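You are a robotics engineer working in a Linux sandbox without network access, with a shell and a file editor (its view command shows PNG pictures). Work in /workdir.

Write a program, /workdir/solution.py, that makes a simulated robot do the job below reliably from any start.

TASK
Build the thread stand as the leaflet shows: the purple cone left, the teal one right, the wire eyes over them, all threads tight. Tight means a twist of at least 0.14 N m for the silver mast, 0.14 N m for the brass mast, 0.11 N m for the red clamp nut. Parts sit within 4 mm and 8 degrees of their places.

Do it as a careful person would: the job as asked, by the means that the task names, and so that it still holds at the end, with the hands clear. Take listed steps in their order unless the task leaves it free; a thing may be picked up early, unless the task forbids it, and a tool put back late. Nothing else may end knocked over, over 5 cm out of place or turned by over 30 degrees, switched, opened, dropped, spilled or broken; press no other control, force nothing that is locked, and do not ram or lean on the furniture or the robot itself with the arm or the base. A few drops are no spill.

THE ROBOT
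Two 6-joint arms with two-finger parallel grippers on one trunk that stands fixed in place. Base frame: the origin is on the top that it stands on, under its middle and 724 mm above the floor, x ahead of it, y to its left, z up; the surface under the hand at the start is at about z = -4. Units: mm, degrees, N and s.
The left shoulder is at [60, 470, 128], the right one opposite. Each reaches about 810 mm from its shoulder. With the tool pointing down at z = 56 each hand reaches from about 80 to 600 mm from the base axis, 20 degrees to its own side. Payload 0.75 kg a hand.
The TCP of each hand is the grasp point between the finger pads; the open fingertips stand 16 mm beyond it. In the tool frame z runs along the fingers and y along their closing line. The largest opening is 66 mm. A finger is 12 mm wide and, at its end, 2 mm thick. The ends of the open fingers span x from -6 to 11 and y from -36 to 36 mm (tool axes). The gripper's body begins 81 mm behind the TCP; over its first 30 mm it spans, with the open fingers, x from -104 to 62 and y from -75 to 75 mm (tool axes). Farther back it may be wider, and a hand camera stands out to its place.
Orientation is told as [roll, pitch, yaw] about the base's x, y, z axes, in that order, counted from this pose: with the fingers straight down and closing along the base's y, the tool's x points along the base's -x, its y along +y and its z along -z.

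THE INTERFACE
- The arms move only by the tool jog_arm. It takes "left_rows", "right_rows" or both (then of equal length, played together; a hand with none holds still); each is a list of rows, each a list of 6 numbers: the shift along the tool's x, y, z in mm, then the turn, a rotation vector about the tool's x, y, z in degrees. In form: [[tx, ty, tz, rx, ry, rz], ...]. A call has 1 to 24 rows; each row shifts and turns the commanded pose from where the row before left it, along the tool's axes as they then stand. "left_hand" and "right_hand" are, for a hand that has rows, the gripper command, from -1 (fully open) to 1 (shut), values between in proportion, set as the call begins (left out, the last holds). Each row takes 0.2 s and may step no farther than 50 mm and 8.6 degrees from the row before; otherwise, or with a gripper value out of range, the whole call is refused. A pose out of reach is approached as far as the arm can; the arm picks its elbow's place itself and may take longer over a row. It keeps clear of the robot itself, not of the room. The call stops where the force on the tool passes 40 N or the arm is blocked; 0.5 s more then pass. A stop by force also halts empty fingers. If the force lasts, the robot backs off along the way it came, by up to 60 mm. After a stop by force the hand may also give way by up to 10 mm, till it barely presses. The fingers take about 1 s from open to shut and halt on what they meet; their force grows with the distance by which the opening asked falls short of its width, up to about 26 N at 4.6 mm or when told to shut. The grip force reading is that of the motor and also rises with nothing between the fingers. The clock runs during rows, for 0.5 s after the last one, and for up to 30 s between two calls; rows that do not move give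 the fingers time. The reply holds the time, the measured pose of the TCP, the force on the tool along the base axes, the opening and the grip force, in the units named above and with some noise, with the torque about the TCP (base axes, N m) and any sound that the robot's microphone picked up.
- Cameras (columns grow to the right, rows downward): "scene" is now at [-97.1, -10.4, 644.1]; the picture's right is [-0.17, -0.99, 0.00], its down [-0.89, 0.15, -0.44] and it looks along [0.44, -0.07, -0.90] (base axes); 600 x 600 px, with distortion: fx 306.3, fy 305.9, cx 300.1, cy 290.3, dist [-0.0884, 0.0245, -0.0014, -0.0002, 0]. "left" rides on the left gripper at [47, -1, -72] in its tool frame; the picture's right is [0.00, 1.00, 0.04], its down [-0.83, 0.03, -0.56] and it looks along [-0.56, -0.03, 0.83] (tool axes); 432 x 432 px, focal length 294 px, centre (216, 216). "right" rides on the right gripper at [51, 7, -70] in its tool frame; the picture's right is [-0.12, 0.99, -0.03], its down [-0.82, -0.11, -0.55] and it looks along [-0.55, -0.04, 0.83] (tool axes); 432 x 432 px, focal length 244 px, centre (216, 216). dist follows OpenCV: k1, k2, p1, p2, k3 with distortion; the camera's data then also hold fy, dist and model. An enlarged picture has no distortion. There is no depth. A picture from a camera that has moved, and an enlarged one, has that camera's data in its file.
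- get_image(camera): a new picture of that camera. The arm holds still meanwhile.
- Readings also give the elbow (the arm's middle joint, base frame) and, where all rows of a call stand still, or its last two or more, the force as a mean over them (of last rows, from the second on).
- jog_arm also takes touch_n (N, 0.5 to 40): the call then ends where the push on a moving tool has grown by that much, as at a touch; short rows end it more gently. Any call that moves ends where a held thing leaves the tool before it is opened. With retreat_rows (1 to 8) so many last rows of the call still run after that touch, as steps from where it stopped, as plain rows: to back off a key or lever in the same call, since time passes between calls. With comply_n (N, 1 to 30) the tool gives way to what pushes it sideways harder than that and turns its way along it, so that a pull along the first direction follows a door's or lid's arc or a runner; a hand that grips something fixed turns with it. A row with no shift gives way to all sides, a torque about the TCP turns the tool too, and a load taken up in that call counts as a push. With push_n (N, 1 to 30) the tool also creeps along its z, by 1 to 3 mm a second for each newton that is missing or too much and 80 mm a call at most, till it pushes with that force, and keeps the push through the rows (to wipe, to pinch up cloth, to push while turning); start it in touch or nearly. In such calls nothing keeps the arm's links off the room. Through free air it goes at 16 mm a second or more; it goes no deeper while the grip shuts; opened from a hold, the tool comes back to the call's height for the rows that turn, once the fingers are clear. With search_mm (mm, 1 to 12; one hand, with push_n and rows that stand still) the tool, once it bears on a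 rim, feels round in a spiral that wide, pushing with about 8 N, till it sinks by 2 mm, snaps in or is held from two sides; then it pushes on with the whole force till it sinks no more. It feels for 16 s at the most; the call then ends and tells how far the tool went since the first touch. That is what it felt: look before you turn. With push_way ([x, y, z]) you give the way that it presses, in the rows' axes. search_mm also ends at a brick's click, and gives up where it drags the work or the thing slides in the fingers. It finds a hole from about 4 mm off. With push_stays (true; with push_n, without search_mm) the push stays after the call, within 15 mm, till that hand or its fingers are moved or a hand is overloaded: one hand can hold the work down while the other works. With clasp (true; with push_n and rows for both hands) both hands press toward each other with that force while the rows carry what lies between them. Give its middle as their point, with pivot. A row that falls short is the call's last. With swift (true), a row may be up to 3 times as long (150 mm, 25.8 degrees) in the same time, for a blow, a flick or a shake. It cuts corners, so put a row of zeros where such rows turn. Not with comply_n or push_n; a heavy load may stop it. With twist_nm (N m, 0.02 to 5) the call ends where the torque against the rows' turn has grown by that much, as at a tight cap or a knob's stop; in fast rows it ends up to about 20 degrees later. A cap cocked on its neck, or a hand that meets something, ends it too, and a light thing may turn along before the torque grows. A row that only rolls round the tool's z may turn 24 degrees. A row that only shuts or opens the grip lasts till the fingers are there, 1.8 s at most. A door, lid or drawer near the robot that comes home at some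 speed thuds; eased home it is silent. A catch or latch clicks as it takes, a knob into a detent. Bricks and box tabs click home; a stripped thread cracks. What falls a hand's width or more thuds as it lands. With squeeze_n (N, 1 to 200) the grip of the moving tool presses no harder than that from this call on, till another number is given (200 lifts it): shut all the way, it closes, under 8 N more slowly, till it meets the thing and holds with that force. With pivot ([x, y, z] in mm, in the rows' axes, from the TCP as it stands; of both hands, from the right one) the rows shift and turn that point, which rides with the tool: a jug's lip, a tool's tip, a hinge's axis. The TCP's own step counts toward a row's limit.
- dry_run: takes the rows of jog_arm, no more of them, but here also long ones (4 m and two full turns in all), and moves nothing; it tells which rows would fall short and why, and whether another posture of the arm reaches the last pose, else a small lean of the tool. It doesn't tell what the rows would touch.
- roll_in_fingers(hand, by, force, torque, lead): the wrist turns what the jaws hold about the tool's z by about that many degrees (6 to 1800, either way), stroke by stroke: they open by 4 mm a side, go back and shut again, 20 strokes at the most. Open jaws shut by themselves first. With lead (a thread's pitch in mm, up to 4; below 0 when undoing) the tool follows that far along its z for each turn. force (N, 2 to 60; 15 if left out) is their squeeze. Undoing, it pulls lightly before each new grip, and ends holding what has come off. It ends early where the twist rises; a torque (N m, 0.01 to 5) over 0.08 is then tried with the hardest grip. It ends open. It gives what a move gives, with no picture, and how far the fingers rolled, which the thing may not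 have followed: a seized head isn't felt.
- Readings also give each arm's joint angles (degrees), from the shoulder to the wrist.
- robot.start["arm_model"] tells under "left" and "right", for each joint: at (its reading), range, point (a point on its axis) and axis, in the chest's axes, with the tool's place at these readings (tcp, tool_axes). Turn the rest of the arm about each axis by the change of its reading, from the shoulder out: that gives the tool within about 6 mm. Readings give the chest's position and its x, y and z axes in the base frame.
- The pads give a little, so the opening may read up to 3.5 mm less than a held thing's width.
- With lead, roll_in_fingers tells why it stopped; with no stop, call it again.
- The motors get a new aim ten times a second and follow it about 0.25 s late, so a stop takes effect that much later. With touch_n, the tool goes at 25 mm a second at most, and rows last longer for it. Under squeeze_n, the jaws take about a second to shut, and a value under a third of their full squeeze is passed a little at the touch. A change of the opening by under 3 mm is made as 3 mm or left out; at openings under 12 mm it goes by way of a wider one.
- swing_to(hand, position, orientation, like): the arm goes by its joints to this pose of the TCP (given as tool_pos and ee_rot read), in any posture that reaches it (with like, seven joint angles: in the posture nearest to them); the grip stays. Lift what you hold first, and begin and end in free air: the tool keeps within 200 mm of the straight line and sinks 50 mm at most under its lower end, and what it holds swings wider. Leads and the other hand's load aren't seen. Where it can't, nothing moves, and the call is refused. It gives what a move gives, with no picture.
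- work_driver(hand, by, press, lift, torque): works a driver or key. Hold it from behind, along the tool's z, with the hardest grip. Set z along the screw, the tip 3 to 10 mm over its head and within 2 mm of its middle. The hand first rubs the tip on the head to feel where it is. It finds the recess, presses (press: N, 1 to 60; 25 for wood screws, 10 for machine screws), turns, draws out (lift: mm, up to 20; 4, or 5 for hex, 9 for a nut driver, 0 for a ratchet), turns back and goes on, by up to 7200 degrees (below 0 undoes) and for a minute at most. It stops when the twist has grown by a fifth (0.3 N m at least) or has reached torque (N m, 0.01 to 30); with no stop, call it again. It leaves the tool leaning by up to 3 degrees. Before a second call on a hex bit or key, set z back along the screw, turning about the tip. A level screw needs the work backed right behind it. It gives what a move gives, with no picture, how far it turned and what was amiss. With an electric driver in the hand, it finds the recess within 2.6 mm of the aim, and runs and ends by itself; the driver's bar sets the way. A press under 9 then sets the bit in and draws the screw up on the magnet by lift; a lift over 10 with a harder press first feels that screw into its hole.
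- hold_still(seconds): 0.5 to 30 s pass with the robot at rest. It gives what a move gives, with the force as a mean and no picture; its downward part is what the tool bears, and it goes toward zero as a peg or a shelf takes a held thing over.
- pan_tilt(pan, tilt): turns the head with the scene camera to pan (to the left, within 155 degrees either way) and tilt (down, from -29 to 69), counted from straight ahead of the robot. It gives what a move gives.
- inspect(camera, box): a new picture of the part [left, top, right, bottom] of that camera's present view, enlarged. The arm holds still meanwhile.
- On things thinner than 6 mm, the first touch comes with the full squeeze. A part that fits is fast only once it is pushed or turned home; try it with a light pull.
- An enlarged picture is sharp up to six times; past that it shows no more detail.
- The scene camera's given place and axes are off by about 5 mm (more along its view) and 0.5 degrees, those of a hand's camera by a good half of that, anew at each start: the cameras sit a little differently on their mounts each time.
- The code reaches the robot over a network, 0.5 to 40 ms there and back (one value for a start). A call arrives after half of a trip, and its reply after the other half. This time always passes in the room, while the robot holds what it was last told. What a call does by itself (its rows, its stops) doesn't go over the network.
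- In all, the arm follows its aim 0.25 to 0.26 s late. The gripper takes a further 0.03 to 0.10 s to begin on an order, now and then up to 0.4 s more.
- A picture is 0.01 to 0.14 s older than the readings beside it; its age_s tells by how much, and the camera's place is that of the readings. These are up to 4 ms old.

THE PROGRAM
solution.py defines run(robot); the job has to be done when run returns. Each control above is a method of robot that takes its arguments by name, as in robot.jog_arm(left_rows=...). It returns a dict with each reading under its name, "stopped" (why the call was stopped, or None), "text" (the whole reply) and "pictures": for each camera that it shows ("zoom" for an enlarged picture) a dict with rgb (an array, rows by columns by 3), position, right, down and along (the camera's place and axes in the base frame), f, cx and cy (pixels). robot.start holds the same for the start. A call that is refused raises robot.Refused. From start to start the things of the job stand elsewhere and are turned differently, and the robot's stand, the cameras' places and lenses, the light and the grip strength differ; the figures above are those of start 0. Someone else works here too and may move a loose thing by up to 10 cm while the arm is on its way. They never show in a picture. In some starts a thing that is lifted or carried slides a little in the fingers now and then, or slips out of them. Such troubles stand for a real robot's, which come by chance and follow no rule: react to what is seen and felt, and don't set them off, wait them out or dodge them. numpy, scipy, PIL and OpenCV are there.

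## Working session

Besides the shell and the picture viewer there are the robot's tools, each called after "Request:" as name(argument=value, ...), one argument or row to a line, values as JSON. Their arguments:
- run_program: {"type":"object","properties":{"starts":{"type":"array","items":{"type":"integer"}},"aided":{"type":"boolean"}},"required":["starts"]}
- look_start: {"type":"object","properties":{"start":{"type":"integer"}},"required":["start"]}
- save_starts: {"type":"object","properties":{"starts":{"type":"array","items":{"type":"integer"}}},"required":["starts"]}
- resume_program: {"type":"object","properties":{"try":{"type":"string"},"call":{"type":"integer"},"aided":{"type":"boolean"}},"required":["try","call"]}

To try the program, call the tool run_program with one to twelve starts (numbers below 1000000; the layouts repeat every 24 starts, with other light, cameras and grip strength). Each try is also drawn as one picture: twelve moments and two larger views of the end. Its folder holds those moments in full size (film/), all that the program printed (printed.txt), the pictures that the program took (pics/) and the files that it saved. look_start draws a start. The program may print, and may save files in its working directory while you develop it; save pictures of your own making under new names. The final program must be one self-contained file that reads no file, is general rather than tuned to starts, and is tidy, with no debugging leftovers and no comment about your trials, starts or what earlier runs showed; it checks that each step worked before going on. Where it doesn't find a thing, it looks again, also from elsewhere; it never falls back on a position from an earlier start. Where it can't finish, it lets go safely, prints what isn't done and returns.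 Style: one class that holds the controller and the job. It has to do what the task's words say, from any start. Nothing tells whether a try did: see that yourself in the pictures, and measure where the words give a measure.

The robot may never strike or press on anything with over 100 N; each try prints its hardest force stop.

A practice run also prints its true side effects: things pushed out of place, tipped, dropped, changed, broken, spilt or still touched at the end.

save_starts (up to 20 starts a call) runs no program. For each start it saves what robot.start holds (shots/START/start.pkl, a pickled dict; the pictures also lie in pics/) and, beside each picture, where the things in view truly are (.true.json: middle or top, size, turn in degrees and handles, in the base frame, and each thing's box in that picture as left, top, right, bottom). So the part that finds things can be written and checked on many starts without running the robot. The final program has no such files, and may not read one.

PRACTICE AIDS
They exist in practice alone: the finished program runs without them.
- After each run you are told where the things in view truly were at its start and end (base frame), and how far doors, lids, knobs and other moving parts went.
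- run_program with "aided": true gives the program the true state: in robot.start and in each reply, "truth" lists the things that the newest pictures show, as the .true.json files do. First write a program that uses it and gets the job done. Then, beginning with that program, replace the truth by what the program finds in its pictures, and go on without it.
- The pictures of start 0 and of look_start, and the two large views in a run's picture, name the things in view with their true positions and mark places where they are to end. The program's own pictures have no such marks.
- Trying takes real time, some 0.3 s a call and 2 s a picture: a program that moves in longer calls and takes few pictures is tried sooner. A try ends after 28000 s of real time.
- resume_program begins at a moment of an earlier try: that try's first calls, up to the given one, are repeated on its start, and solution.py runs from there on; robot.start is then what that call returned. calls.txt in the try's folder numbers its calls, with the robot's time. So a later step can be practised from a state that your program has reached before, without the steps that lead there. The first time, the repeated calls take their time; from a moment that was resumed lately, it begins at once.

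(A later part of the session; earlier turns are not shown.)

```bash
cd /workdir; sed -n 330,430p dev/src/a_head.py; cat dev/src/d_motion.py
```

```text
# once the wrist has read the least twist (the task's, plus its own friction) and the flutes force
# the fingers so far apart, once it reads the steady twist over three notches, or once it reads the
# most. The nut gets less than the masts, so that it does not turn them, and the bar with them.
MAST_FINISH = Bag(spot=GRIPS["collar"], tilts=(28, 38), squeeze=200,
                  apart=1.1, least=0.14 + 0.08, steady=0.28, most=0.42)
NUT_FINISH = Bag(spot=GRIPS["flutes"], tilts=(0, 10, 20, 30, 40), squeeze=17,
                 apart=0.5, least=0.11 + 0.09, steady=0.26, most=0.33)

# Hue and its tolerance, then the ranges of saturation and of brightness against white.
COLOURS = {"purple": (280, 45, 0.15, 1, 0.1, 2), "teal": (180, 28, 0.3, 1, 0.1, 2),
           "red": (358, 20, 0.4, 1, 0.2, 2), "yellow": (42, 20, 0.5, 1, 0.15, 2),
           "wood": (30, 22, 0.2, 0.62, 0.3, 2), "black": (0, 180, 0, 0.4, 0, 0.42),
           "grey": (0, 180, 0, 0.3, 0.3, 2)}


def room_behind(points, leeway=0):
    """How far points are from the leaflet, or beside it from the table's far edge."""
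    return np.maximum((points - (BOARD[0], 0, TABLE)) @ LEAFLET_FACING + leeway,
                      np.minimum(points[..., 1] - LEAFLET_LEFT, TABLE_END - points[..., 0]))


def attitudes(kind, fallen):
    """The ways in which a part usually rests, or the other ways."""
    usual, other, count = {
        "silver": ([0], [93], 90), "brass": ([0], [93], 90), "spindle": ([0], [90], 90),
        "saucer": ([0, 20], [180, 160], 8), "cone": ([0], [95], 48), "bar": ([0], [180], 90),
        "nut": ([0, 30, 90], [180], 12)}[kind]
    return [spin("z", yaw) @ spin("y", tilt * DEG) for tilt in (other if fallen else usual)
            for yaw in np.arange(count if tilt % 180 or kind == "bar" else 1) * 2 * np.pi / count]


# ---------------------------------------------------------------- the arms

UPPER_ARM, FOREARM, HAND = 305.9, 300.0, 199.7
LIMITS = np.array([(-170, 170), (-88, 77), (14, 163), (-165, 165), (12, 123), (-170, 170)]) * DEG
NEAR_ENOUGH = np.array([0.04, 0.06, 0.06, 0.12, 0.12, 0.3]) * DEG
OPEN = 66.0
PLAY = spread(0.7, 0.15)  # what the calibration leaves of the tool's error
PUSH = spread(1.5, 1) * (1, 1, 0, 0, 0, 1)  # how a thing may be pushed along the board
HINGE = spread(0.5, 0.5) * (1, 1, 1, 1, 1, 4)  # how the guide bar may sit on its mast
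SLIP = spread(1, 1) * (1.5, 0.3, 1.5, 0.8, 3, 0.8)  # how a part may shift in the fingers
ARM_BALLS = {link: np.array([(0, 0, z, radius) for z in np.linspace(0, end, count)])
             for link, end, count, radius in ((1, 260, 5, 60), (2, 300, 8, 42))}
POLE_BALLS = np.array([(0, 0, 0, 55)] + [(-z / 6, 0, z, 32) for z in range(30, 640, 30)])
FIXED_BALLS = np.vstack([POLE_BALLS] + [[(60, y, 10, 105), (60, y, 128, 70)] for y in (470, -470)])


def links(joints):
    """Frames of the six joints (the last is the tool's), from the shoulder."""
    yaw, lift, elbow, roll, wrist, twist = np.moveaxis(joints, -1, 0)
    frames = [spin("z", yaw)]
    for reach, axis, angle in ((0, "y", lift), (UPPER_ARM, "y", elbow), (FOREARM, "z", roll),
                               (0, "y", wrist), (HAND, "z", twist)):
        frames.append(frames[-1] @ shift(z=reach) @ spin(axis, angle))
    return frames


def joint_axes(frames):
    return np.stack([frame[..., :3, k] for frame, k in zip(frames, (2, 1, 1, 2, 1, 2))], -2)


def joints_for(tool):
    """Elbow-up joint angles for tool poses given from the shoulder."""
    x, y, z = np.moveaxis(tool[..., :3, 3] - HAND * tool[..., :3, 2], -1, 0)
    cos = (x * x + y * y + z * z - UPPER_ARM ** 2 - FOREARM ** 2) / (2 * UPPER_ARM * FOREARM)
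    yaw, elbow = np.arctan2(y, x), np.arccos(np.clip(cos, -1, 1))
    lift = np.arctan2(np.hypot(x, y), z) \
        - np.arctan2(FOREARM * np.sin(elbow), UPPER_ARM + FOREARM * np.cos(elbow))
    rest = spin("y", -lift - elbow) @ spin("z", -yaw) @ tool
    return np.stack([yaw, lift, elbow, np.arctan2(rest[..., 1, 2], rest[..., 0, 2]),
                     np.arccos(np.clip(rest[..., 2, 2], -1, 1)),
                     np.arctan2(rest[..., 2, 1], -rest[..., 2, 0])], -1)


def longest_run(flags):
    """Indices of the longest unbroken run of true flags on a ring."""
    twice = np.r_[flags, flags]
    pieces = np.split(np.arange(len(twice)), np.flatnonzero(~twice))
    return max((piece[twice[piece]] for piece in pieces), key=len)[:len(flags)] % len(flags)


def shortest_way(distances, free):
    """The shortest way from node 0 to node 1 over legs that prove free, if there is one."""
    while (onward := dijkstra(distances, indices=1, return_predecessors=True)[1])[0] >= 0:
        way = [0]
        while way[-1] != 1 and free(way[-1], onward[way[-1]]):
            way.append(onward[way[-1]])
        if way[-1] == 1:
            return way
        distances[way[-1], onward[way[-1]]] = distances[onward[way[-1]], way[-1]] = np.inf
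    return None


def slack(joints):
    """How far the joints are from their nearest limit, in degrees."""
    return np.minimum(joints - LIMITS[:, 0], LIMITS[:, 1] - joints).min(-1) / DEG


def grips(spot, tilt, headings):
    """Tool poses round a part's axis that lean from it by some degrees, in the part's frame."""
    height = spot.height + np.copysign(3 * np.sin(tilt * DEG), np.cos(tilt * DEG))

    # ------------------------------------------------------------ moving

    def command(self, control, **arguments):
        """Runs one of the robot's moving controls and takes in its readings."""
        reply = getattr(self.robot, control)(**arguments)
        for arm in self.arms:
            before = arm.joints
            self.read(arm, reply)
            keep = 0.98 * np.exp(-2 * length(arm.joints - before))
            arm.play.value = motion(keep * step_of(arm.play.value))
            self.doubt(arm.play, PLAY * np.sqrt(1 - keep ** 2), keep=keep)
        return reply

    def jog(self, arm, rows, **options):
        rows = np.round(np.asarray(rows, float), 3).tolist()
        return self.command("jog_arm", **{arm.name + "_rows": rows}, **options)

    def fingers(self, arm, opening, squeeze=200):
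        order = {arm.name + "_hand": float(np.clip(1 - 2 * opening / OPEN, -1, 1))}
        return self.jog(arm, np.zeros((3, 6)), squeeze_n=squeeze, **order)

    def follow(self, arm, path, effort=1.0, strain=0.3, **options):
        """Runs through joint readings, aiming ahead of sag and friction; returns a stop's reason.

        A lag of more than so many degrees of strain is put down to a drift of the aim.
        """
        longest = np.array([49, 8.5]) * (3 if options.get("swift") else 1)
        for piece in np.array_split(path, 1 + len(path) // 23):
            aims, lead = [arm.joints - sag(arm.joints) + arm.lead], arm.lead
            for before, joints in zip([arm.joints, *piece], piece):
                most = effort * stiction(joints)
                lead = np.clip(lead + 20 * (joints - before), -most, most)
                aims.append(joints - sag(joints) + lead)
            rows = rows_through(links(np.array(aims + aims[-1:]))[-1])
            rows /= np.maximum(length(rows.reshape(-1, 2, 3)) / longest, 1).max(1)[:, None]
            stopped = self.jog(arm, rows, **options)["stopped"]
            most = stiction(arm.joints) + strain * DEG
            lag = 0 if stopped else aims[-1] - arm.joints
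            arm.lead = np.clip(sag(arm.joints) + lag, -most, most)
            if (part := self.load(arm)) and arm.opening < 0.4 * GRIPS[part.kind].width:
                part.known, part.holder = False, None
                raise RuntimeError(f"the {part.name} has left the fingers")
            if stopped:
                return stopped
        return None

    def glide(self, arm, goal, pace=10):
        """Moves the tool straight toward a world pose, as far as it reaches, at mm a row."""
        start = self.place(arm)
        count = length((step_of(inv(start) @ goal) / spread(pace, 4)).reshape(2, 3)).max()
        path = self.joints_at(arm, between(start, goal, int(count) + 1))
        if (able := np.logical_and.accumulate(slack(path) > -7)).any():
            self.follow(arm, path[able])

    def settle(self, arm, goal, within=1.0, tip=(0, 0, 10)):
        """Creeps up to a pose, till a point of the tool is near enough or proves blocked."""
        joints, effort, last, nearest = self.joints_at(arm, goal), 0, 0, np.inf
        for count in range(16):
            error = inv(goal) @ self.place(arm)
            miss = max(length(turned(goal, carry(error, tip) - tip) * (1, 1, 0.6)),
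                       length(step_of(error)[3:]) / DEG)
            nearest = min(nearest, miss)
            if miss < within + 0.13 * max(count - 5, 0) or count > 4 and nearest > 4:
                break
            way = np.sign(joints - arm.joints) * (abs(joints - arm.joints) > NEAR_ENOUGH)
            effort, last = abs(way) * np.where(way == last, effort + 0.2, 0.5).clip(max=2.3), way
            self.follow(arm, joints[None], effort, 0.3 if count < 2 else 5)

    def load(self, arm):
        """The part that a hand holds, if any."""
        return next((part for part in self.parts if part.holder is arm), None)

    def clearance(self, arm, opening, ignore=None, alone=False):
        """A function that tells how near the arm and its load come to anything at given joints."""
        hand, load, other = hand_balls(opening), self.load(arm), self.other(arm)
        if load and load is not ignore:
            cloud = carry(load.own.value, skin(load.solids, 12)) / self.scale.value
            hand = np.vstack([hand, np.c_[cloud, np.ones(len(cloud))]])
        tree = cKDTree(self.obstacles(ignore))
        posture = other.rest if alone else other.joints
        robot = np.vstack([self.body(other, posture, hand_balls(other.opening)),
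                           self.fixed(FIXED_BALLS)])

        def gaps(joints):
            balls = self.body(arm, joints, hand)[..., len(ARM_BALLS[1]):, :]
            centres, radii = balls[..., :3], balls[..., 3]
            to_things = tree.query(centres, distance_upper_bound=80)[0]
            to_ground = centres[..., 2] - self.ground(centres)
            to_robot = (cdist(centres.reshape(-1, 3), robot[:, :3]) - robot[:, 3]).min(1)
            to_back = room_behind(centres, 50 * (radii < 15))
            nearest = np.min([to_things, to_ground, to_robot.reshape(radii.shape), to_back], 0)
            return (nearest - radii - np.clip(radii - 9, -4, 6)).min(-1)
        return gaps

    def obstacles(self, ignore):
        return np.vstack([self.cloud(thing) for thing in self.standing() if thing is not ignore])

    def other(self, arm):
        return self.arms[arm is self.arms[0]]

    def sweep(self, start, end):
        """Joint readings from one posture to another, a row apart."""
        steps = length(rows_through(links(np.linspace(start, end, 6))[-1]).reshape(-1, 2, 3))
        return np.linspace(start, end, 2 + int(5 * (steps / (28, 6.5)).max()))[1:]

    def permitted(self, arm, tools):
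        """Asks the robot whether its own body lets an arm go to some world poses, with a margin."""
        joints = self.joints_at(arm, np.array(tools))
        path = np.vstack([np.linspace(arm.joints, joints[0], 6), joints + (0, 0, DEG, 0, 0, 0)])
        rows = rows_through(links(path)[-1]).round(3).tolist()
        verdict = self.robot.dry_run(**{arm.name + "_rows": rows})["text"]
        return all(int(row) < 5 for row in re.findall(r"\d+", verdict.split("(")[0]))

    def route(self, arm, goal):
        """The postures on the shortest way to a world pose that keeps clear of everything."""
        gaps, random = self.clearance(arm, arm.opening), np.random.default_rng(0)
        tools = np.array([self.place(arm), goal])
        ends = self.joints_at(arm, tools)
        vias = np.linspace(*ends, 5).repeat(40, 0) + random.uniform(0.2, 1, (200, 1)) * DEG \
            * random.normal((0, -20, 10, 0, 0, 0), (12, 20, 20, 4, 15, 4), (200, 6))
        vias = vias[(slack(vias) > 0) & (gaps(vias) > 20)]
        above = np.vstack([self.joints_at(arm, shift(z=rise) @ tools) for rise in (50, 100, 160)])
        nodes = np.vstack([ends, above[slack(above) > 0], vias[::1 + len(vias) // 40]])
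        at_ends = gaps(ends)

        @cache
        def leg(one, two):
            path = np.linspace(nodes[one], nodes[two], 2 * len(self.sweep(*nodes[[one, two]])) + 3)
            return gaps(path), cdist(self.bones(arm, path)[-1][:, :3, 3], tools[:, :3, 3])

        for wanted in (18, 11, 5):
            def free(one, two):
                room, from_ends = leg(min(one, two), max(one, two))
                needed = (at_ends - 2 + from_ends * wanted / 120).min(1).clip(max=wanted)
                return (room > needed).all()

            if way := shortest_way(cdist(*[nodes * (3, 3, 2, 1, 1, 0.3)] * 2) + 0.2, free):
                return nodes[way[1:]]
        raise RuntimeError(f"the {arm.name} arm has no free way")

    def travel(self, arm, goal):
        for posture in self.route(arm, goal):
            if stopped := self.follow(arm, self.sweep(arm.joints, posture)):
                raise RuntimeError(f"the {arm.name} arm was stopped: {stopped}")

    def parked(self, arm):
        return abs(arm.rest - arm.joints).max() < 5 * DEG

    def park(self, arm):
        """Takes an empty hand to where it waits and its camera watches the board."""
        if not self.parked(arm):
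            self.travel(arm, self.bones(arm, arm.rest)[-1])
        if arm.opening < OPEN - 4:
            self.fingers(arm, OPEN)

    def standing(self):
        """All things whose places are known and that no hand holds."""
        return [thing for thing in self.things if thing.known and not self.held(thing)]

    def held(self, thing):
        return any(thing.holder is arm for arm in self.arms)

    def vantages(self, arm):
        """Takes an arm through several postures over the board, and pauses in each."""
        x, y, _ = carry(inv(self.root(arm)), (0, 0, 0))
        for bearing, reach, height, tilt, bank, twist in (
                (-10, 300, 230, 10, 20, 0), (10, 360, 200, 0, -15, 80), (0, 470, 190, 0, 0, 150),
                (-8, 440, 185, 5, 0, -85), (8, 430, 270, 25, 0, 0)):
            goal = self.root(arm) @ spin("z", np.arctan2(y, x) + arm.side * bearing * DEG) \
                @ shift(reach, 0, height - 120) @ spin("y", -tilt * DEG) @ spin("x", bank * DEG) \
                @ spin("z", -arm.side * twist * DEG) @ DOWN
            joints = self.joints_at(arm, goal)
            if slack(joints) > 0 and self.clearance(arm, OPEN)(joints) > 30:
                self.travel(arm, goal)
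                yield
        self.park(arm)
```

```bash
cd /workdir; sed -n 1,300p dev/src/e_job.py
```

```text
    # ------------------------------------------------------------ choosing grips

    def standoff(self, part):
        """The tool's shift from a grip to where the fingers are clear of the part."""
        spot = GRIPS[part.kind]
        return shift(z=-(2 * part.middle[2] - spot.height - spot.depth / 2 + 30))

    def costs(self, arm, part, tools, rise, gaps):
        """How awkward it is to enter grips along the fingers and leave upward, or the reverse."""
        back = self.standoff(part)
        joints = self.joints_at(arm, np.array([tools, tools @ scaled(back, 0.4), tools @ back,
                                               shift(z=rise / 2) @ tools, shift(z=rise) @ tools]))
        room, slant, costs = slack(joints).min(0), 180 - lean(tools), np.full(len(tools), np.inf)
        if (able := (room > 0) & (slant < 65)).any():
            joints = joints[:, able]
            near = gaps(joints).min(0)
            costs[able] = np.where(near > -1, 30 * np.exp(-near / 3), np.inf) + slant[able] / 20 \
                + 20 / (room[able] + 1) + (joints ** 2).max(0) @ (0, 0, 0, 1, 0, 1 / 3)
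        return costs

    def choose(self, part, options):
        """The best of some scored tool poses that the robot permits, if there is one."""
        refused = []
        for option in ranked(option for option in options if np.isfinite(option.score)):
            if not any(option.arm is other.arm and alike(option.tool, other.tool, 14)
                       for other in refused):
                if self.permitted(option.arm, [option.tool @ self.standoff(part), option.tool]):
                    return option
                refused.append(option)
        return None

    def plan(self, part, start, goal, rise=0):
        """The arm and the grip that suit best to take a part from one pose to another, if any."""
        spot, options = GRIPS[part.kind], []
        headings = (90, 270) if part.kind == "bar" else np.arange(0, 360, 15)
        for arm in self.arms:
            gaps = self.clearance(arm, gape(spot), ignore=part, alone=True)
            for tilt, shallower in product(range(-168, 181, 12), (0, max(12 - spot.depth, 1.5))):
                holds = grips(spot, tilt, headings) @ shift(z=-shallower)
                tools = start @ holds
                costs = self.costs(arm, part, tools, 35, gaps) + 6 * (shallower > 0)
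                if np.isfinite(costs.min()):
                    put = self.costs(arm, part, goal @ holds, rise + 20, gaps)
                    costs += put if part.kind == "bar" else put.min()
                    costs += 3 * sum(alike(tools, tried, 25) for tried in part.tried)
                    options += [Bag(score=-cost, arm=arm, grip=grip, tool=tool)
                                for cost, grip, tool in zip(costs, holds, tools)]
        return self.choose(part, options)

    def delivery(self, part, goal, rise=0):
        """The best way, if there is any, to lower the held part to a goal."""
        arm, headings = part.holder, np.arange(0, 1 if part.kind == "bar" else 360, 5) * DEG
        tools = goal @ spin("z", headings) @ inv(part.own.value)
        gaps = self.clearance(arm, gape(GRIPS[part.kind]), ignore=part)
        costs = self.costs(arm, part, tools, rise + 15, gaps)
        return self.choose(part, [Bag(score=-cost, arm=arm, tool=tool)
                                  for cost, tool in zip(costs, tools)])

    def tool_for(self, part, goal):
        """The tool's pose that puts the held part at a goal; a round one keeps its heading."""
        turn = heading(inv(goal) @ self.place(part)) * (part.kind != "bar")
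        return goal @ spin("z", turn) @ inv(part.own.value)

    def resting_places(self, part):
        """Poses in which a part may be laid on free spots of the board, the upright ones first."""
        points, spots = self.obstacles(part), grid(range(-90, 91, 15), range(-270, 271, 15))
        others = cKDTree(points[points[:, 2] > 2, :2])
        room = np.minimum(others.query(spots)[0], (BOARD - abs(spots)).min(1) + 10)
        spots = [spots[(room * (abs(spots[:, 1] - y) < 90)).argmax()] for y in (0, 180, -180)]
        tilts = {"bar": [0], "saucer": [0, 72]}.get(part.kind, [0, 92])
        for tilt, spot, yaw in product(tilts, spots, range(0, 360, 45)):
            turn = spin("z", yaw * DEG) @ spin("y", tilt * DEG)
            cloud = turned(turn, part.cloud - part.middle)
            if others.query(cloud[:, :2] + spot)[0].min() > 10:
                yield pose([*spot, -cloud[:, 2].min()]) @ turn @ pose(-part.middle)

    # ------------------------------------------------------------ handling parts

    def cameras(self):
        return [self.head] + [arm.camera for arm in self.arms]

    def reach_in(self, arm, part, grip, spot):
        """Brings the open fingers round a part, after a close look at it."""
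        back, expected = self.standoff(part), self.place(part)
        self.park(self.other(arm))
        self.travel(arm, expected @ grip @ back)
        self.fingers(arm, gape(spot))
        self.doubt(part.own, spread(0.7, 0.7) * (not part.holder))
        views = self.look(self.standing(), self.middle(part), part.radius + 25,
                          [self.head, arm.camera], wide=[arm.camera])
        if part.match < SURE + 0.08 and not part.holder:
            self.track(views, part, spread(1, 2), pose(part.middle))
            if part.kind in ("nut", "saucer"):
                turns = attitudes(part.kind, False) + attitudes(part.kind, True)
                places = pose(self.middle(part)) @ turns @ pose(-part.middle)
                self.reconsider(views[1:], part, places)
            if part.match < LIKELY:
                self.find(part, views[:1], SURE)
                raise RuntimeError(f"the {part.name} is not where it was")
            if not alike(self.place(part), expected, 15):
                raise RuntimeError(f"the {part.name} does not lie as it seemed to")
        if part.match < 0.3:
            raise RuntimeError(f"the {part.name} is not seen before the fingers")
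        goal = self.place(part) @ grip
        self.settle(arm, goal @ back, 2)
        self.glide(arm, goal @ shift(z=-4))
        self.settle(arm, goal)

    def grasp(self, part, plan):
        """Shuts the fingers on a part."""
        arm, spot = plan.arm, GRIPS[part.kind]
        part.tried.append(plan.tool)
        self.reach_in(arm, part, plan.grip, spot)
        self.fingers(arm, 0)
        if abs(arm.opening * self.scale.value[0] - spot.width + 1.5) > 5:
            raise RuntimeError(f"the fingers have missed the {part.name}")
        tool, point = self.place(arm), (0, 0, spot.height)
        off = carry(inv(tool) @ self.place(part), point) - carry(inv(plan.grip), point)
        self.suppose(part, tool @ pose(off * (1, 0, 1)) @ inv(plan.grip), SLIP, arm, about=tool)

    def watch(self, part, centre, radius, slip=1):
        """Sees with all cameras how a held part sits in the fingers."""
        self.doubt(part.own, slip * SLIP, inv(part.own.value))
        views = self.look([part] + self.standing(), centre, radius, self.cameras())
        self.track(views, part, SLIP, inv(part.own.value))
        if part.match < 0.3:
            raise RuntimeError(f"the {part.name} is not seen in the fingers")

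    def lift(self, part):
        self.glide(part.holder, shift(z=35) @ self.place(part.holder), 6)
        self.watch(part, self.middle(part), part.radius + 25, slip=0)

    def bring(self, part, goal, rise=0):
        """Carries the held part to some height over a goal."""
        if not (way := self.delivery(part, goal, rise)):
            raise RuntimeError(f"the {part.name} can't reach its place in this grip")
        self.travel(way.arm, shift(z=rise + 15) @ way.tool)

    def align(self, part, goal, within):
        """Steers the held part to a pose by sight."""
        for _ in range(4):
            self.settle(part.holder, self.tool_for(part, goal), 0.8 * within, part.own.value[:3, 3])
            self.watch(part, goal[:3, 3], max(part.radius, 60), slip=0.1)
            if length((self.place(part) - goal)[:2, 3]) < within:
                break

    def insert(self, part):
        """Gets the held part started on its stud or spindle, or in its hole."""
        arm, fit = part.holder, SEATS[part.kind]
        self.watch(part, self.middle(part), part.radius + 45)
        if self.support(part).match < LIKELY:
            self.check_stand(self.foot)
        for attempt in range(6):
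            aside = spin("z", 2.4 * attempt) @ shift(0.2 * attempt) @ spin("z", -2.4 * attempt)
            mouth = self.seat(part) @ aside @ shift(z=fit.entry)
            self.align(part, mouth @ shift(z=2.5), fit.aim)
            self.glide(arm, self.tool_for(part, mouth @ shift(z=-8)), 2)
            self.watch(part, mouth[:3, 3], max(part.radius, 60))
            if self.sits(part, fit.started):
                return
            self.glide(arm, shift(z=fit.entry + 6 - self.height(part)) @ self.place(arm), 3)
            self.check_stand(self.support(part))
        raise RuntimeError(f"the {part.name} does not go on")

    def lower(self, part):
        """Slides the held part down to its seat and leaves it there."""
        arm, start, end = part.holder, self.height(part), SEATS[part.kind].release
        for height in np.linspace(start, end, 2 + int(abs(start - end) / 15))[1:]:
            self.glide(arm, self.tool_for(part, self.seat(part) @ shift(z=height)), 4)
            if self.height(part) > height + 8:
                break
        self.let_go(arm, part, GRIPS[part.kind], self.foot)

    def lay_down(self, part, places):
        """Sets the held part down in the first of some poses that the hand can reach."""
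        place = next((place for place in places if self.delivery(part, place)), None)
        if place is None:
            raise RuntimeError(f"there is no place to lay the {part.name} down")
        self.bring(part, place)
        self.settle(part.holder, self.tool_for(part, shift(z=8) @ place))
        self.glide(part.holder, self.tool_for(part, place), 2)
        self.let_go(part.holder, part, GRIPS[part.kind], None)

    def withdraw(self, arm, part, spot):
        self.fingers(arm, gape(spot))
        self.glide(arm, self.place(arm) @ self.standoff(part))

    def let_go(self, arm, part, spot, holder):
        """Opens the fingers, draws them back and looks at the part."""
        self.suppose(part, self.place(part), spread(1, 1.5) * (1, 1, 2.5, 1, 1, 1), holder)
        self.withdraw(arm, part, spot)
        self.check_stand(part)

    def check_stand(self, thing):
        """Measures the stand, which may have been pushed a little, and one thing on or near it."""
        self.doubt(self.base, 0.1 * PUSH)
        self.doubt(self.foot.own, PUSH)
        centre = carry(self.place(self.foot), (0, 0, 40))
        views = self.look(self.standing(), centre, 130, self.cameras())
        if self.foot.match < SURE:
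            self.track(views, self.foot, PUSH)
            if self.foot.match < 0.35:
                raise RuntimeError("the stand is not where it was")
        views = self.look(self.standing(), self.middle(thing), thing.radius + 20, self.cameras())
        if thing.match < SURE and thing is not self.foot:
            self.track(views, thing, spread(1, 1.5), pose(thing.middle))
            if thing.match < 0.35:
                thing.known, thing.holder = False, None
                raise RuntimeError(f"the {thing.name} is not seen where it should be")

    # ------------------------------------------------------------ screwing

    def arc(self, part, spot, tilts):
        """Brings a hand round a part, and gives the grips of its longest clockwise stroke."""
        arcs = []
        for arm, tilt in product(self.arms, tilts):
            options = grips(spot, tilt, np.arange(360, 0, -NOTCH))
            tools = self.place(part) @ options
            joints = self.joints_at(arm, np.array([tools, tools @ self.standoff(part)]))
            gaps = self.clearance(arm, gape(spot), ignore=part, alone=True)
            span = longest_run((slack(joints[0]) > 4) & (gaps(joints[0]) > 1)
                               & (abs(joints[0] - np.roll(joints[0], 1, 0)).max(1) < 30 * DEG))
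            doors = np.flatnonzero((slack(joints[1]) > -2)[span] & (gaps(joints[1]) > 1)[span])
            if len(span) > SHORT_STROKE and len(doors):
                arcs.append(Bag(score=len(span) - tilt / 4, arm=arm, spot=spot, grips=options[span],
                                door=doors[len(doors) // 2], stride=1 if tilt else 3))
        if not arcs:
            raise RuntimeError(f"no hand can turn the {part.name}")
        arc = ranked(arcs)[0]
        self.reach_in(arc.arm, part, arc.grips[arc.door], spot)
        arc.tools = self.place(part) @ arc.grips
        return arc

    def swing(self, arc, end, rise=0):
        """Moves the hand along the arc, raised by so much on the way; returns a stop's reason."""
        start = length(self.joints_at(arc.arm, arc.tools) - arc.arm.joints).argmin()
        count = max(int(np.ceil(abs(end - start) / arc.stride)), 1)
        tools = arc.tools[np.linspace(start, end, count + 1).round().astype(int)]
        tools = np.concatenate([shift(z=rise) @ tools, tools[-1:]]) if rise else tools[1:]
        return self.follow(arc.arm, self.joints_at(arc.arm, tools), swift=True)

    def swing_back(self, arc, end):
        """Opens the fingers and takes them along the arc, clear of what lies below."""
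        self.fingers(arc.arm, gape(arc.spot))
        if stopped := self.swing(arc, end, 7 * (arc.stride == 1)):
            raise RuntimeError(f"the {arc.arm.name} arm was stopped: {stopped}")

    def swing_on(self, arc, end):
        """Turns the gripped part, and tells whether it is still well between the fingers."""
        stopped = self.swing(arc, end)
        return not stopped and arc.arm.opening * self.scale.value[0] > arc.spot.width - 4

    def run_down(self, part, turns):
        """Spins a part down its thread by so many turns."""
        spot = GRIPS["flutes" if part.kind == "nut" and turns < 4 else part.kind]
        arc = self.arc(part, spot, (0, 10, 20, 30, 40))
        notches = int(turns * 360 / NOTCH)
        while notches > 0:
            stroke = min(notches, len(arc.tools) - 1)
            self.swing_back(arc, 0)
            self.settle(arc.arm, arc.tools[0], 1.5)
            self.fingers(arc.arm, 0, 8 if part.kind == "nut" else 16)
            if not self.swing_on(arc, stroke):
                break
            notches -= stroke
        self.swing_back(arc, arc.door)
        self.suppose(part, self.place(part) @ shift(z=-turns * SEATS[part.kind].pitch), PUSH)
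        self.let_go(arc.arm, part, arc.spot, self.foot)

    def wrench(self, part, arc, finish, notches):
        """Makes one slow stroke till the part is tight; tells whether it ran freely to the end."""
        arm = arc.arm
        self.fingers(arm, 0, finish.squeeze)
        narrowest, twists = arm.opening, [0, 0]
        for notch in notches:
            if not self.swing_on(arc, notch):
                return False
            narrowest = min(narrowest, arm.opening)
            twists.append(arm.twist)
            enough = finish.least if arm.opening > narrowest + finish.apart else finish.most
            if max(twists) > enough or np.mean(twists[-3:]) > finish.steady:
                part.tight = True
                return False
        return True

    def tighten(self, part):
        """Turns a part by its flutes till it is tight or slips; the nut only over a square bar."""
        finish = NUT_FINISH if part.kind == "nut" else MAST_FINISH
        arc = self.arc(part, finish.spot, finish.tilts)
        first = max(len(arc.tools) // 2 - 12, 0)
        for _ in range(5):
            self.swing_back(arc, first)
            if part.kind == "nut" and abs(self.skew()) > self.allowed_skew + 1:
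                break
            self.settle(arc.arm, arc.tools[first])
            if not self.wrench(part, arc, finish, range(first + 1, len(arc.tools) - first)):
                break
        self.swing_back(arc, arc.door)
        self.let_go(arc.arm, part, arc.spot, self.foot)
```

```bash
cd /workdir; sed -n 300,570p dev/src/e_job.py; cat dev/tail.py
```

```text
        self.let_go(arc.arm, part, arc.spot, self.foot)

    def skew(self):
        """Sees by how many degrees the guide bar is turned on its mast."""
        bar, seat = self.bar, self.seat(self.bar)

        def agreement(place):
            self.suppose(bar, place, HINGE, self.foot)
            self.project(outlines := self.outlines(views, [bar]))
            return sum(edge_score(outline.view, outline.local[None], outline.along[None], 2).sum()
                       for outline in outlines)

        self.suppose(bar, seat, HINGE, self.foot)
        views = self.look(self.standing(), seat[:3, 3], 110, self.cameras())
        if bar.match < SURE:
            before = self.belief()
            best = max(seat @ spin("z", np.arange(0, 180, 2) * DEG), key=agreement)
            self.believe(before)
            self.reconsider(views, bar, best @ spin("z", np.array([0, np.pi])))
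        if bar.match < 0.35:
            raise RuntimeError(f"the {bar.name} is not seen on its mast")
        return heading(self.misfit(bar)) / DEG

    def slacken(self, nut):
        """Undoes the nut by a short stroke, which frees the guide bar."""
        arc = self.arc(nut, NUT_FINISH.spot, NUT_FINISH.tilts)
        nut.tight, self.slackened = False, True
        self.swing_back(arc, SHORT_STROKE)
        self.settle(arc.arm, arc.tools[SHORT_STROKE])
        self.fingers(arc.arm, 0)
        for notch in reversed(range(SHORT_STROKE)):
            if not self.swing_on(arc, notch):
                break
        self.swing_back(arc, arc.door)
        self.let_go(arc.arm, nut, arc.spot, self.foot)

    def turn_bar(self, degrees):
        """Takes the loose guide bar beside the nut and turns it on its mast."""
        bar, start = self.bar, self.place(self.bar)
        goal = start @ spin("z", degrees * DEG)
        for beside in (shift(y=38), shift(y=-38)):
            if plan := self.plan(bar, start @ beside, goal @ beside):
                self.reach_in(plan.arm, bar, beside @ plan.grip, GRIPS["bar"])
                self.fingers(plan.arm, 0, 8)
                self.glide(plan.arm, goal @ beside @ plan.grip, 3)
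                self.settle(plan.arm, goal @ beside @ plan.grip)
                self.suppose(bar, goal, HINGE, self.foot)
                self.withdraw(plan.arm, bar, GRIPS["bar"])
                self.check_stand(self.foot)
                return
        raise RuntimeError(f"no hand can turn the {bar.name}")

    def square_bar(self, nut):
        """Brings the guide bar back over the cones, and asks less each time it doesn't follow."""
        skew = self.skew()
        if nut.tight and abs(skew) > 7 and not self.slackened:
            self.slacken(nut)
            skew = self.skew()
        while not nut.tight and abs(skew) > self.allowed_skew:
            self.turn_bar(turn := -np.clip(skew, -18, 18))
            before, skew = skew, self.skew()
            if abs(before) - abs(skew) < abs(turn) / 5:
                self.allowed_skew *= 1.6

    # ------------------------------------------------------------ the job

    def support(self, part):
        return next(thing for thing in self.things
                    if thing.kind == SEATS[part.kind].on and thing.side in (0, part.side))

    def seat(self, part):
        """Where a part belongs, going by the thing that carries it."""
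        support = self.support(part)
        axes = self.place(support if support.kind == "spindle" else self.foot)[:3, :3]
        return pose(carry(self.place(support), SEATS[part.kind].at * (1, part.side, 1)), axes)

    def misfit(self, part):
        return inv(self.seat(part)) @ self.place(part)

    def height(self, part):
        return self.misfit(part)[2, 3]

    def sits(self, part, height):
        """Tells whether a part is in line with its seat and less than so high over it."""
        off = self.misfit(part)
        return part.known and length(off[:2, 3]) < 3.5 and off[2, 3] < height and lean(off) < 7

    def done(self, part):
        return part.holder is self.foot and self.sits(part, 2.5) \
            and (part.tight or not SEATS[part.kind].thread)

    def restage(self, part, goal, rise):
        """Stands a part up or lays it elsewhere, so that a hand can then take it to a goal."""
        start = self.place(part)
        for place in self.resting_places(part):
            plan = self.plan(part, start, place)
            if plan and (lean(place) < lean(start) - 60 or self.plan(part, place, goal, rise)):
                self.grasp(part, plan)
                self.lift(part)
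                self.lay_down(part, [place])
                return
        raise RuntimeError(f"no hand can take the {part.name} to its seat")

    def mount(self, part):
        """Fetches a part and sets it on its seat, or lays it where a hand can do so."""
        fit = SEATS[part.kind]
        goal, rise = self.seat(part) @ shift(z=fit.release), fit.entry - fit.release
        if not self.held(part):
            if not (plan := self.plan(part, self.place(part), goal, rise)):
                self.restage(part, goal, rise)
                return
            self.grasp(part, plan)
        if not self.sits(part, fit.started):
            self.lift(part)
            self.bring(part, goal, rise)
            self.insert(part)
        self.lower(part)

    def screw(self, part):
        """Runs a part down its thread and tightens it; the nut only over a square bar."""
        fit = SEATS[part.kind]
        for _ in range(7):
            if part.kind == "nut":
                self.square_bar(part)
            if part.tight or not self.sits(part, fit.thread + 2.5):
                break
            turns = self.height(part) / fit.pitch - 0.35
            if turns > 1.2:
                self.run_down(part, turns)
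            else:
                self.tighten(part)

    def advance(self, part):
        """Checks the table, then does what a part still needs."""
        self.review()
        if not part.known:
            self.seek(part)
        twins = [other for other in self.parts if other.kind == part.kind and not other.side]
        if len(twins) == 2:
            twins.sort(key=lambda twin: self.middle(twin)[1] * twin.known)
            twins[0].side, twins[1].side = -1, 1
        thread = SEATS[part.kind].thread
        if self.held(part) or not self.sits(part, thread + 2.5):
            self.mount(part)
        if thread and self.sits(part, thread + 2.5):
            self.screw(part)

    def review(self):
        """Parks the empty hands, checks that all is where it was, and finds what is not."""
        for arm in self.arms:
            if not self.load(arm):
                self.park(arm)
        self.doubt(self.base, 0.1 * PUSH)
        self.doubt(self.foot.own, 0.3 * PUSH)
        self.fit([self.view(self.head, (0, y, 30), 220) for y in (280, 0, -280)], self.standing())
        if min(self.board.match, self.foot.match) < 0.4 and not self.find_board():
            raise RuntimeError("the board with the foot is not seen")
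        missing = [part for part in self.parts if not part.holder and (
            not part.known or part.shown > 30 and part.match < (LIKELY if part.tried else SURE))]
        views = self.overview(self.head) if missing else []
        for part in sorted(missing, key=lambda part: (part.kind == "silver", -part.radius)):
            self.find(part, views)

    def seek(self, part):
        """Looks for a part with the hands' cameras, and with the arms in other postures."""
        for least in (SURE, LIKELY):
            if any(self.find(part, self.overview(arm.camera), least) for arm in self.arms):
                return
            for arm in self.arms:
                for _ in self.vantages(arm):
                    if self.find(part, self.overview(arm.camera) + self.overview(self.head), least):
                        return
        raise RuntimeError(f"the {part.name} was not found")

    def back_off(self):
        """Opens the empty hands and draws them back from whatever they are near."""
        for arm in self.arms:
            if not self.load(arm) and not self.parked(arm):
                self.fingers(arm, min(arm.opening + 18, OPEN))
                tool = self.place(arm)
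                ways = np.array([tool @ shift(z=-70), shift(z=70) @ tool, tool])
                gaps = self.clearance(arm, arm.opening)(self.joints_at(arm, ways))
                self.glide(arm, ways[np.minimum(gaps, 5).argmax()])

    def recover(self, part, afresh):
        """Sorts things out after a mishap; a lost part may have fallen onto its seat."""
        self.back_off()
        if self.held(part) and afresh:
            self.lay_down(part, self.resting_places(part))
        elif not part.known:
            before = self.belief()
            self.suppose(part, self.seat(part) @ shift(z=SEATS[part.kind].thread),
                         spread(0.7, 1) * (1, 1, 4, 1, 1, 4), self.foot)
            self.look([part], self.middle(part), part.radius + 20, self.cameras())
            if part.match < 0.55:
                self.believe(before)
                part.known, part.holder = False, None

    def attempt(self, step, *arguments):
        """Runs a step and tells whether it went without a mishap."""
        try:
            step(*arguments)
        except (RuntimeError, ValueError, self.robot.Refused) as mishap:
            print(f"Mishap: {mishap}.")
            return False
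        return True

    def install(self, part):
        """Works on a part till it is done, and tells whether it is."""
        lost = 0
        for count in range(9):
            if not self.attempt(self.advance, part):
                self.attempt(self.recover, part, count % 2)
            lost = 0 if part.known else lost + 1
            if self.done(part) or lost > 2:
                break
        return self.done(part)

    def survey(self):
        """Clears the view, finds the board and the parts, and learns the arms' errors."""
        for arm in self.arms:
            if not self.parked(arm):
                halfway = pose((230, arm.side * 380, 270), arm.reading[:3, :3])
                for joints in (joints_for(inv(arm.shoulder) @ halfway), arm.rest):
                    self.follow(arm, self.sweep(arm.joints, joints))
        pans = [-25, 25, 0]
        while not self.find_board():
            if not pans:
                raise RuntimeError("the board with the foot was not found")
            self.command("pan_tilt", pan=pans.pop(), tilt=60)
            self.view(self.head)
        self.review()
        for arm in self.arms:
            self.look(self.standing(), None, 0, [], [arm.camera])
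        for arm in self.arms:
            for _ in self.vantages(arm):
                self.look(self.standing(), self.middle(self.foot), 120, [arm.camera], [arm.camera])

    def finish(self):
        """Lays down what is still held, clears the hands and takes a last look at the stand."""
        for part in filter(self.held, self.parts):
            self.lay_down(part, self.resting_places(part))
        for arm in self.arms:
            self.park(arm)
        for part in self.parts:
            if part.holder is self.foot and part.kind == "cone":
                self.doubt(part.own, spread(1, 1))
                self.check_stand(part)
        if self.bar.holder is self.foot and abs(self.skew()) > 8:
            print("Not done: the wire eyes are not over the cones.")

    def build(self):
        """Fits the parts in the leaflet's order, and says what isn't done."""
        if self.attempt(self.survey) or self.attempt(self.survey):
            for part in self.parts:
                if not self.install(part):
                    break
            if not self.attempt(self.finish):
                self.attempt(self.back_off)
                self.attempt(self.finish)
        for part in self.parts:
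            if not self.done(part):
                print(f"Not done: the {part.name} is not fast in its place.")


def run(robot):
    ThreadStandBuilder(robot).build()
```

```bash
cd /workdir; cat dev/debug.py; cat dev/full.py; cat dev/strip.py; cat dev/lg.sh; cat dev/sv.py; ls runs | tail -30; ls runs/045_start128; ls runs/045_start128/pics | head -100
```

```text
# ---- dev layer
import os,traceback
exec(open('/workdir/dev/tools.py').read())
LOG=open('log.txt','w')
def log(*a): print(*a,file=LOG,flush=True)
class Spy:
    def __init__(s,r,n=0): s.r=r; s.n=n; s.start=r.start; s.Refused=r.Refused; s.truth=r.start.get('truth'); s.last=r.start
    def __getattr__(s,name):
        def f(**k):
            o=getattr(s.r,name)(**k); s.n+=1
            if o.get('truth'): s.truth=o['truth']
            if 'left_tool_pos' in o:
                s.last=o
                ex=[l for l in o['text'].split('\n') if not l.startswith(('time','left_','right_','chest','head','stops so far','left joints','right joints','truth'))]
                if ex or o['stopped']: ex=[x.replace('out of reach, approached as far as the arm can','') for x in ex]; log('!  #%d %s: %s'%(s.n,name,' / '.join(ex)[:200] or o['stopped']))
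            return o
        return f
def sp(T): return step_of(T)/spread(1,1)
class Dev(ThreadStandBuilder):
    pics=True
    def ck(s,name):
        pickle.dump({k:v for k,v in s.__dict__.items() if k!='robot'},open('ck_%d.pkl'%(s.robot.n),'wb')); log('==',name,'#%d'%s.robot.n,'t=%.0f cpu=%.0f'%(s.robot.last['time'],time.process_time()))
    def read(s,a,r): super().read(a,r); a.force=np.array(r[a.name+'_wrist_force']); a.torque=np.array(r[a.name+'_ft_torque'])
    def permitted(s,*a): r=super().permitted(*a); r or log('+ refused'); return r
    def run_down(s,p,t): log('+ run_down %.2f'%t); super().run_down(p,t)
    def skew(s): r=super().skew(); log('+' if abs(r)<2 else '! ','#%d skew %.1f %d%%'%(s.robot.n,r,100*s.bar.match)); return r
    def reconsider(s,vs,t,p):
        m=t.match; super().reconsider(vs,t,p)
        if t.match!=m: log('!  #%d reconsider'%s.robot.n,t.name,'%d->%d%%'%(100*m,100*t.match),'lean %.0f'%lean(s.place(t))); s.draw(vs,'recon')
    def advance(s,p): s.ck(p.name); super().advance(p)
    def screw(s,p): s.ck('screw'); super().screw(p)
    def attempt(s,step,*a):
        def f(*a):
            try: step(*a)
            except Exception as e: log('!! #%d'%s.robot.n,e,[x.name for x in traceback.extract_tb(e.__traceback__) if x.lineno<LINES][1:]); raise
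        return super().attempt(f,*a)
    def draw(s,vs,name='look'):
        if s.pics: Image.fromarray(np.hstack([overlay(s,v,500,'%d %s'%(s.robot.n,v.camera.name)) for v in vs])).save('%s_%04d.jpg'%(name,s.robot.n),quality=88)
    def look(s,things,*a,**k):
        before=[s.place(t) for t in things]; arms=[s.place(x) for x in s.arms]
        vs=super().look(things,*a,**k)
        log('  #%d look'%s.robot.n,' '.join('%s %d%%/%d%s'%(t.kind[:3],100*t.match,t.shown,'' if (d:=length(carry(s.place(t),t.middle)-carry(b,t.middle)))<1 else ' d%.0f'%d) for t,b in zip(things,before) if t.shown>60),'| arms',*['%.1f'%length(s.place(x)[:3,3]-b[:3,3]) for x,b in zip(s.arms,arms)])
        s.draw(vs); return vs
    def track(s,vs,t,*a):
        m,b=t.match,s.place(t); super().track(vs,t,*a)
        if t.match!=m: log('!  #%d track'%s.robot.n,t.name,'%d->%d%%'%(100*m,100*t.match),sp(inv(b)@s.place(t))); s.draw(vs)
        elif m<SURE: log('!  #%d weak'%s.robot.n,t.name,'%d%%'%(100*m))
    def settle(s,arm,goal,within=1.0,tip=(0,0,10)):
        s._e=[length(carry(s.place(arm),tip)-carry(goal,tip))]; s._g=(goal,tip); super().settle(arm,goal,within,tip); s._e[-1]>1.6*within and log('  settle',np.array(s._e)); s._g=None
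    def follow(s,arm,*a,**k):
        r=super().follow(arm,*a,**k)
        if getattr(s,'_g',None): s._e.append(length(carry(s.place(arm),s._g[1])-carry(*s._g)))
        return r
    def rel(s,p,label=''): T=s.misfit(p); log(label,p.name,'at',T[:3,3],'tilt',T[:2,2]/DEG,*(['yaw %.1f'%(heading(T)/DEG)] if p.kind=='bar' else []),*(['in hand',p.own.value[:3,3],p.own.value[:2,2]/DEG,'F',p.holder.force] if s.held(p) else ['foot',sp(s.place(s.foot))[[0,1,5]],'%d%%'%(100*p.match)]))
    def watch(s,p,*a,**k): super().watch(p,*a,**k); s.rel(p,'   ')
    def plan(s,p,*a,**k):
        P=super().plan(p,*a,**k)
        if P: log('+ plan',p.name,P.arm.name,'tilt %.0f'%(180-lean(P.grip)),'cost %.1f'%-P.score)
        return P
    def arc(s,p,*a,**k): P=super().arc(p,*a,**k); log('+ arc',p.name,P.arm.name,'tilt %.0f'%(180-lean(P.grips[0])),'deg',7.5*(len(P.grips)-1)); return P
    def swing(s,arc,*a,**k):
        r=super().swing(arc,*a,**k)
        if arc.arm.opening<29:
            T=arc.arm.twist; s._w=getattr(s,'_w',[])+[(arc.arm.opening,100*T,length(arc.arm.force))]; print(' w%.1f T%d F%.0f'%s._w[-1],end=',',file=LOG)
        return r
    def tighten(s,p):
        s.ck('tighten'); s._w=[]; super().tighten(p); w=np.array(s._w); log('+ tighten',p.name,p.tight,'n',len(w),'w',w[-5:,0],'T',w[-5:,1].round().astype(int),'median %d'%np.median(w[:,1]))
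    def let_go(s,*a): log(); super().let_go(*a)
    def check_stand(s,p):
        super().check_stand(p)
        if p is not s.foot: s.rel(p,'+ #%d STAND'%s.robot.n)
        else: log('+ #%d FOOT'%s.robot.n,sp(s.place(s.foot))[[0,1,5]])
    def examine(s,v,t,g): super().examine(v,t,g); s._x=max(getattr(s,'_x',(0,)),(t.match*(t.shown>30)*all(v is not u for u in s._v),id(v),v),key=lambda e:e[0])
    def find(s,t,views,*a):
        was=s.middle(t) if t.known else None; s._x=(0,0,None); s._v=views
        ok=super().find(t,views,*a); new=was is None or not ok or length(s.middle(t)-was)>3
        log('!' if s.robot.n>60 and new or not ok or s._x[0]<SURE else ' ',' #%d find'%s.robot.n,t.name,views[0].camera.name,ok,'%d%%'%(100*s._x[0]),s.middle(t).round(),'lean %.0f'%lean(s.place(t)),'' if was is None else 'was %s'%was.round())
        if ok and new: s.draw([s._x[2]],'find')
        s._x=s._v=None; return ok
    def state(s,a,label=''): log('  #%d'%s.robot.n,label,s.place(a)[:3,3],'F',a.force,'T',np.round(a.torque*100).astype(int),'w %.1f'%a.opening,'q6 %.0f'%(a.joints[5]/DEG))
    def snap(s,c,r,name):
        Image.fromarray(np.hstack([cv2.resize(s.view(x,c,r).rgb,(432,432),interpolation=cv2.INTER_AREA) for x in (s.head,s.arms[0].camera,s.arms[1].camera)])).save(name+'.png')
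    def build(s):
        super().build(); log('== END',[p.name for p in s.parts if not s.done(p)],'t=%.0f'%s.robot.last['time'])
LINES=log.__code__.co_firstlineno
def resume(robot,path):
    path=glob.glob('/workdir/runs/'+path+'*.pkl')[0]
    B=Dev.__new__(Dev); B.__dict__=pickle.load(open(path,'rb')); B.robot=Spy(robot,int(path[:-4].split('_')[-1]))
    B.bar=B.parts[-2]; B.brass=B.parts[1]; B.__dict__.setdefault('allowed_skew',2.5); B.__dict__.setdefault('slackened',False)
    for t in B.things:
        t.solids=SHAPES[t.kind]
        if not hasattr(t,'side'): t.side=int(np.sign(t.own.value[1,3])) if t.kind in('spindle','saucer','cone') and t.holder else {'purple cone':1,'teal cone':-1}.get(t.name,0); t.tight=t.kind!='nut' and bool(t.holder)
    return B
def go_on(B):
    B.survey=lambda:None; inst=B.install; B.install=lambda p: B.done(p) or inst(p); ck=B.ck
    def ck2(n):
        d={k:B.__dict__.pop(k) for k in ('survey','install','ck')}; ck(n); B.__dict__.update(d)
    B.ck=ck2; B.build()
def tr(B,*keys):
    B.robot.get_image(camera='scene'); log('   TRUE',[(t['name'][:9],t['centre'],t['yaw'],t['tilt']) for t in B.robot.truth or [] if any(key in t['name'] for key in keys)])
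def Y(B,l):
    B.robot.get_image(camera='scene'); T={k:t for k in ('guide','red clamp','foot','brass') for t in B.robot.truth or [] if k in t['name']}
    log(l,'bar',T['guide']['yaw'],'nut',T.get('red clamp',{}).get('yaw'),T.get('red clamp',{}).get('centre'),'brass',T.get('brass',{}).get('yaw'),'foot',T['foot']['yaw'],T['foot']['tilt'])
def which(robot,cands):
    def t(c):
        d,n=c.split('/ck_')
        return next(float(l.split()[1]) for l in open('/workdir/runs/%s/calls.txt'%d) if l.split()[0]==n)
    return min(cands,key=lambda c:abs(t(c)-robot.start['time']))
def run(robot): Dev(Spy(robot)).build()
import sys, glob, json, os
from PIL import Image, ImageDraw
import numpy as np
run,lo,hi=sys.argv[1],int(sys.argv[2]),int(sys.argv[3]); head=len(sys.argv)<5
fs=sorted(glob.glob('/workdir/runs/%s/pics/*_zoom.json'%run), key=lambda f:int(os.path.basename(f).split('_')[0]))
sel=[];last=None
for f in fs:
    n=int(os.path.basename(f).split('_')[0]); j=json.load(open(f))
    key=(tuple(j['position']),j['f'],j['cx'],j['age_s'])
    if key==last: continue
    last=key
    if lo<=n<=hi and (j['position'][2]>600 or not head): sel.append((n,f))
cols=6; S=250
W=Image.new('RGB',(cols*S,((len(sel)-1)//cols+1)*S))
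for i,(n,f) in enumerate(sel):
    im=Image.open(f[:-5]+'.png').convert('RGB').resize((S,S),Image.LANCZOS)
    ImageDraw.Draw(im).text((4,4),str(n),fill='red'); W.paste(im,(i%cols*S,i//cols*S))
W.save('/tmp/strip.png'); print(len(sel),W.size)
#!/bin/bash
# lg.sh RUN : anomalies and tightening of each start
for d in /workdir/runs/$1*; do echo "### $(basename $d)"; grep -E "^!|\+ tighten|END" $d/log.txt | sed 's/^.*+ tighten/+ tighten/' | sed "s/: row.*meet the robot.*/ BODY/" | awk '{k=$0; gsub(/#[0-9]+/,"",k); if (c[k]++<2) print}' | cut -c1-${2:-170} | head -${3:-22}; done
import resource
def run(robot):
    B=Dev(Spy(robot)); B.vantages=lambda arm: iter(()); B.survey()
    def cmp(l):
        B.robot.get_image(camera='scene'); out=''
        for t in B.parts:
            m=carry(inv(B.base.value),B.middle(t))/B.scale.value
            e,tilt=min([(length(m-u['centre']),u['tilt']) for u in B.robot.truth if KEY[t.name] in u['name']]+[(999,0)])
            bad=not t.known or e>16 or abs(lean(B.place(t))-tilt)>10
            out+=' %s %d'%(t.kind[:3],100*getattr(t,'match',0))+(' [e%.0f t%.0f/%d%s]'%(e,lean(B.place(t)),tilt,'' if t.known else ' NO') if bad else '')
        log('CMP',l,'b%d f%d'%(100*B.board.match,100*B.foot.match),out,'cpu %.0f MB %d'%(time.process_time(),resource.getrusage(0).ru_maxrss/1000))
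    B.review(); cmp('')
038_start106
038_start108
038_start112
038_start114
038_start115
039_start102
039_start105
039_start112
039_start93
040_start105
041_start102
042_start93
043_start116
043_start117
043_start118
043_start119
043_start120
043_start121
044_start122
044_start123
044_start124
044_start125
044_start126
044_start127
045_start128
045_start129
045_start131
045_start133
045_start136
045_start137
calls.txt
film
film.png
pics
printed.txt
solution.py
000_left.json
000_left.png
000_right.json
000_right.png
000_scene.json
000_scene.png
007_zoom.json
007_zoom.png
008_zoom.json
008_zoom.png
009_zoom.json
009_zoom.png
010_zoom.json
010_zoom.png
011_zoom.json
011_zoom.png
012_zoom.json
012_zoom.png
013_zoom.json
013_zoom.png
014_zoom.json
014_zoom.png
015_zoom.json
015_zoom.png
016_zoom.json
016_zoom.png
017_zoom.json
017_zoom.png
018_zoom.json
018_zoom.png
019_zoom.json
019_zoom.png
020_zoom.json
020_zoom.png
021_zoom.json
021_zoom.png
022_zoom.json
022_zoom.png
024_zoom.json
024_zoom.png
025_zoom.json
025_zoom.png
026_zoom.json
026_zoom.png
027_zoom.json
027_zoom.png
028_zoom.json
028_zoom.png
029_zoom.json
029_zoom.png
030_zoom.json
030_zoom.png
032_zoom.json
032_zoom.png
033_zoom.json
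033_zoom.png
034_zoom.json
034_zoom.png
035_zoom.json
035_zoom.png
036_zoom.json
036_zoom.png
037_zoom.json
037_zoom.png
038_zoom.json
038_zoom.png
039_zoom.json
039_zoom.png
040_left.json
040_left.png
041_right.json
041_right.png
044_left.json
044_left.png
045_zoom.json
045_zoom.png
047_left.json
047_left.png
048_zoom.json
048_zoom.png
051_left.json
051_left.png
052_zoom.json
052_zoom.png
056_left.json
056_left.png
057_zoom.json
057_zoom.png
059_left.json
059_left.png
060_zoom.json
060_zoom.png
064_right.json
064_right.png
065_zoom.json
065_zoom.png
068_right.json
068_right.png
069_zoom.json
069_zoom.png
```

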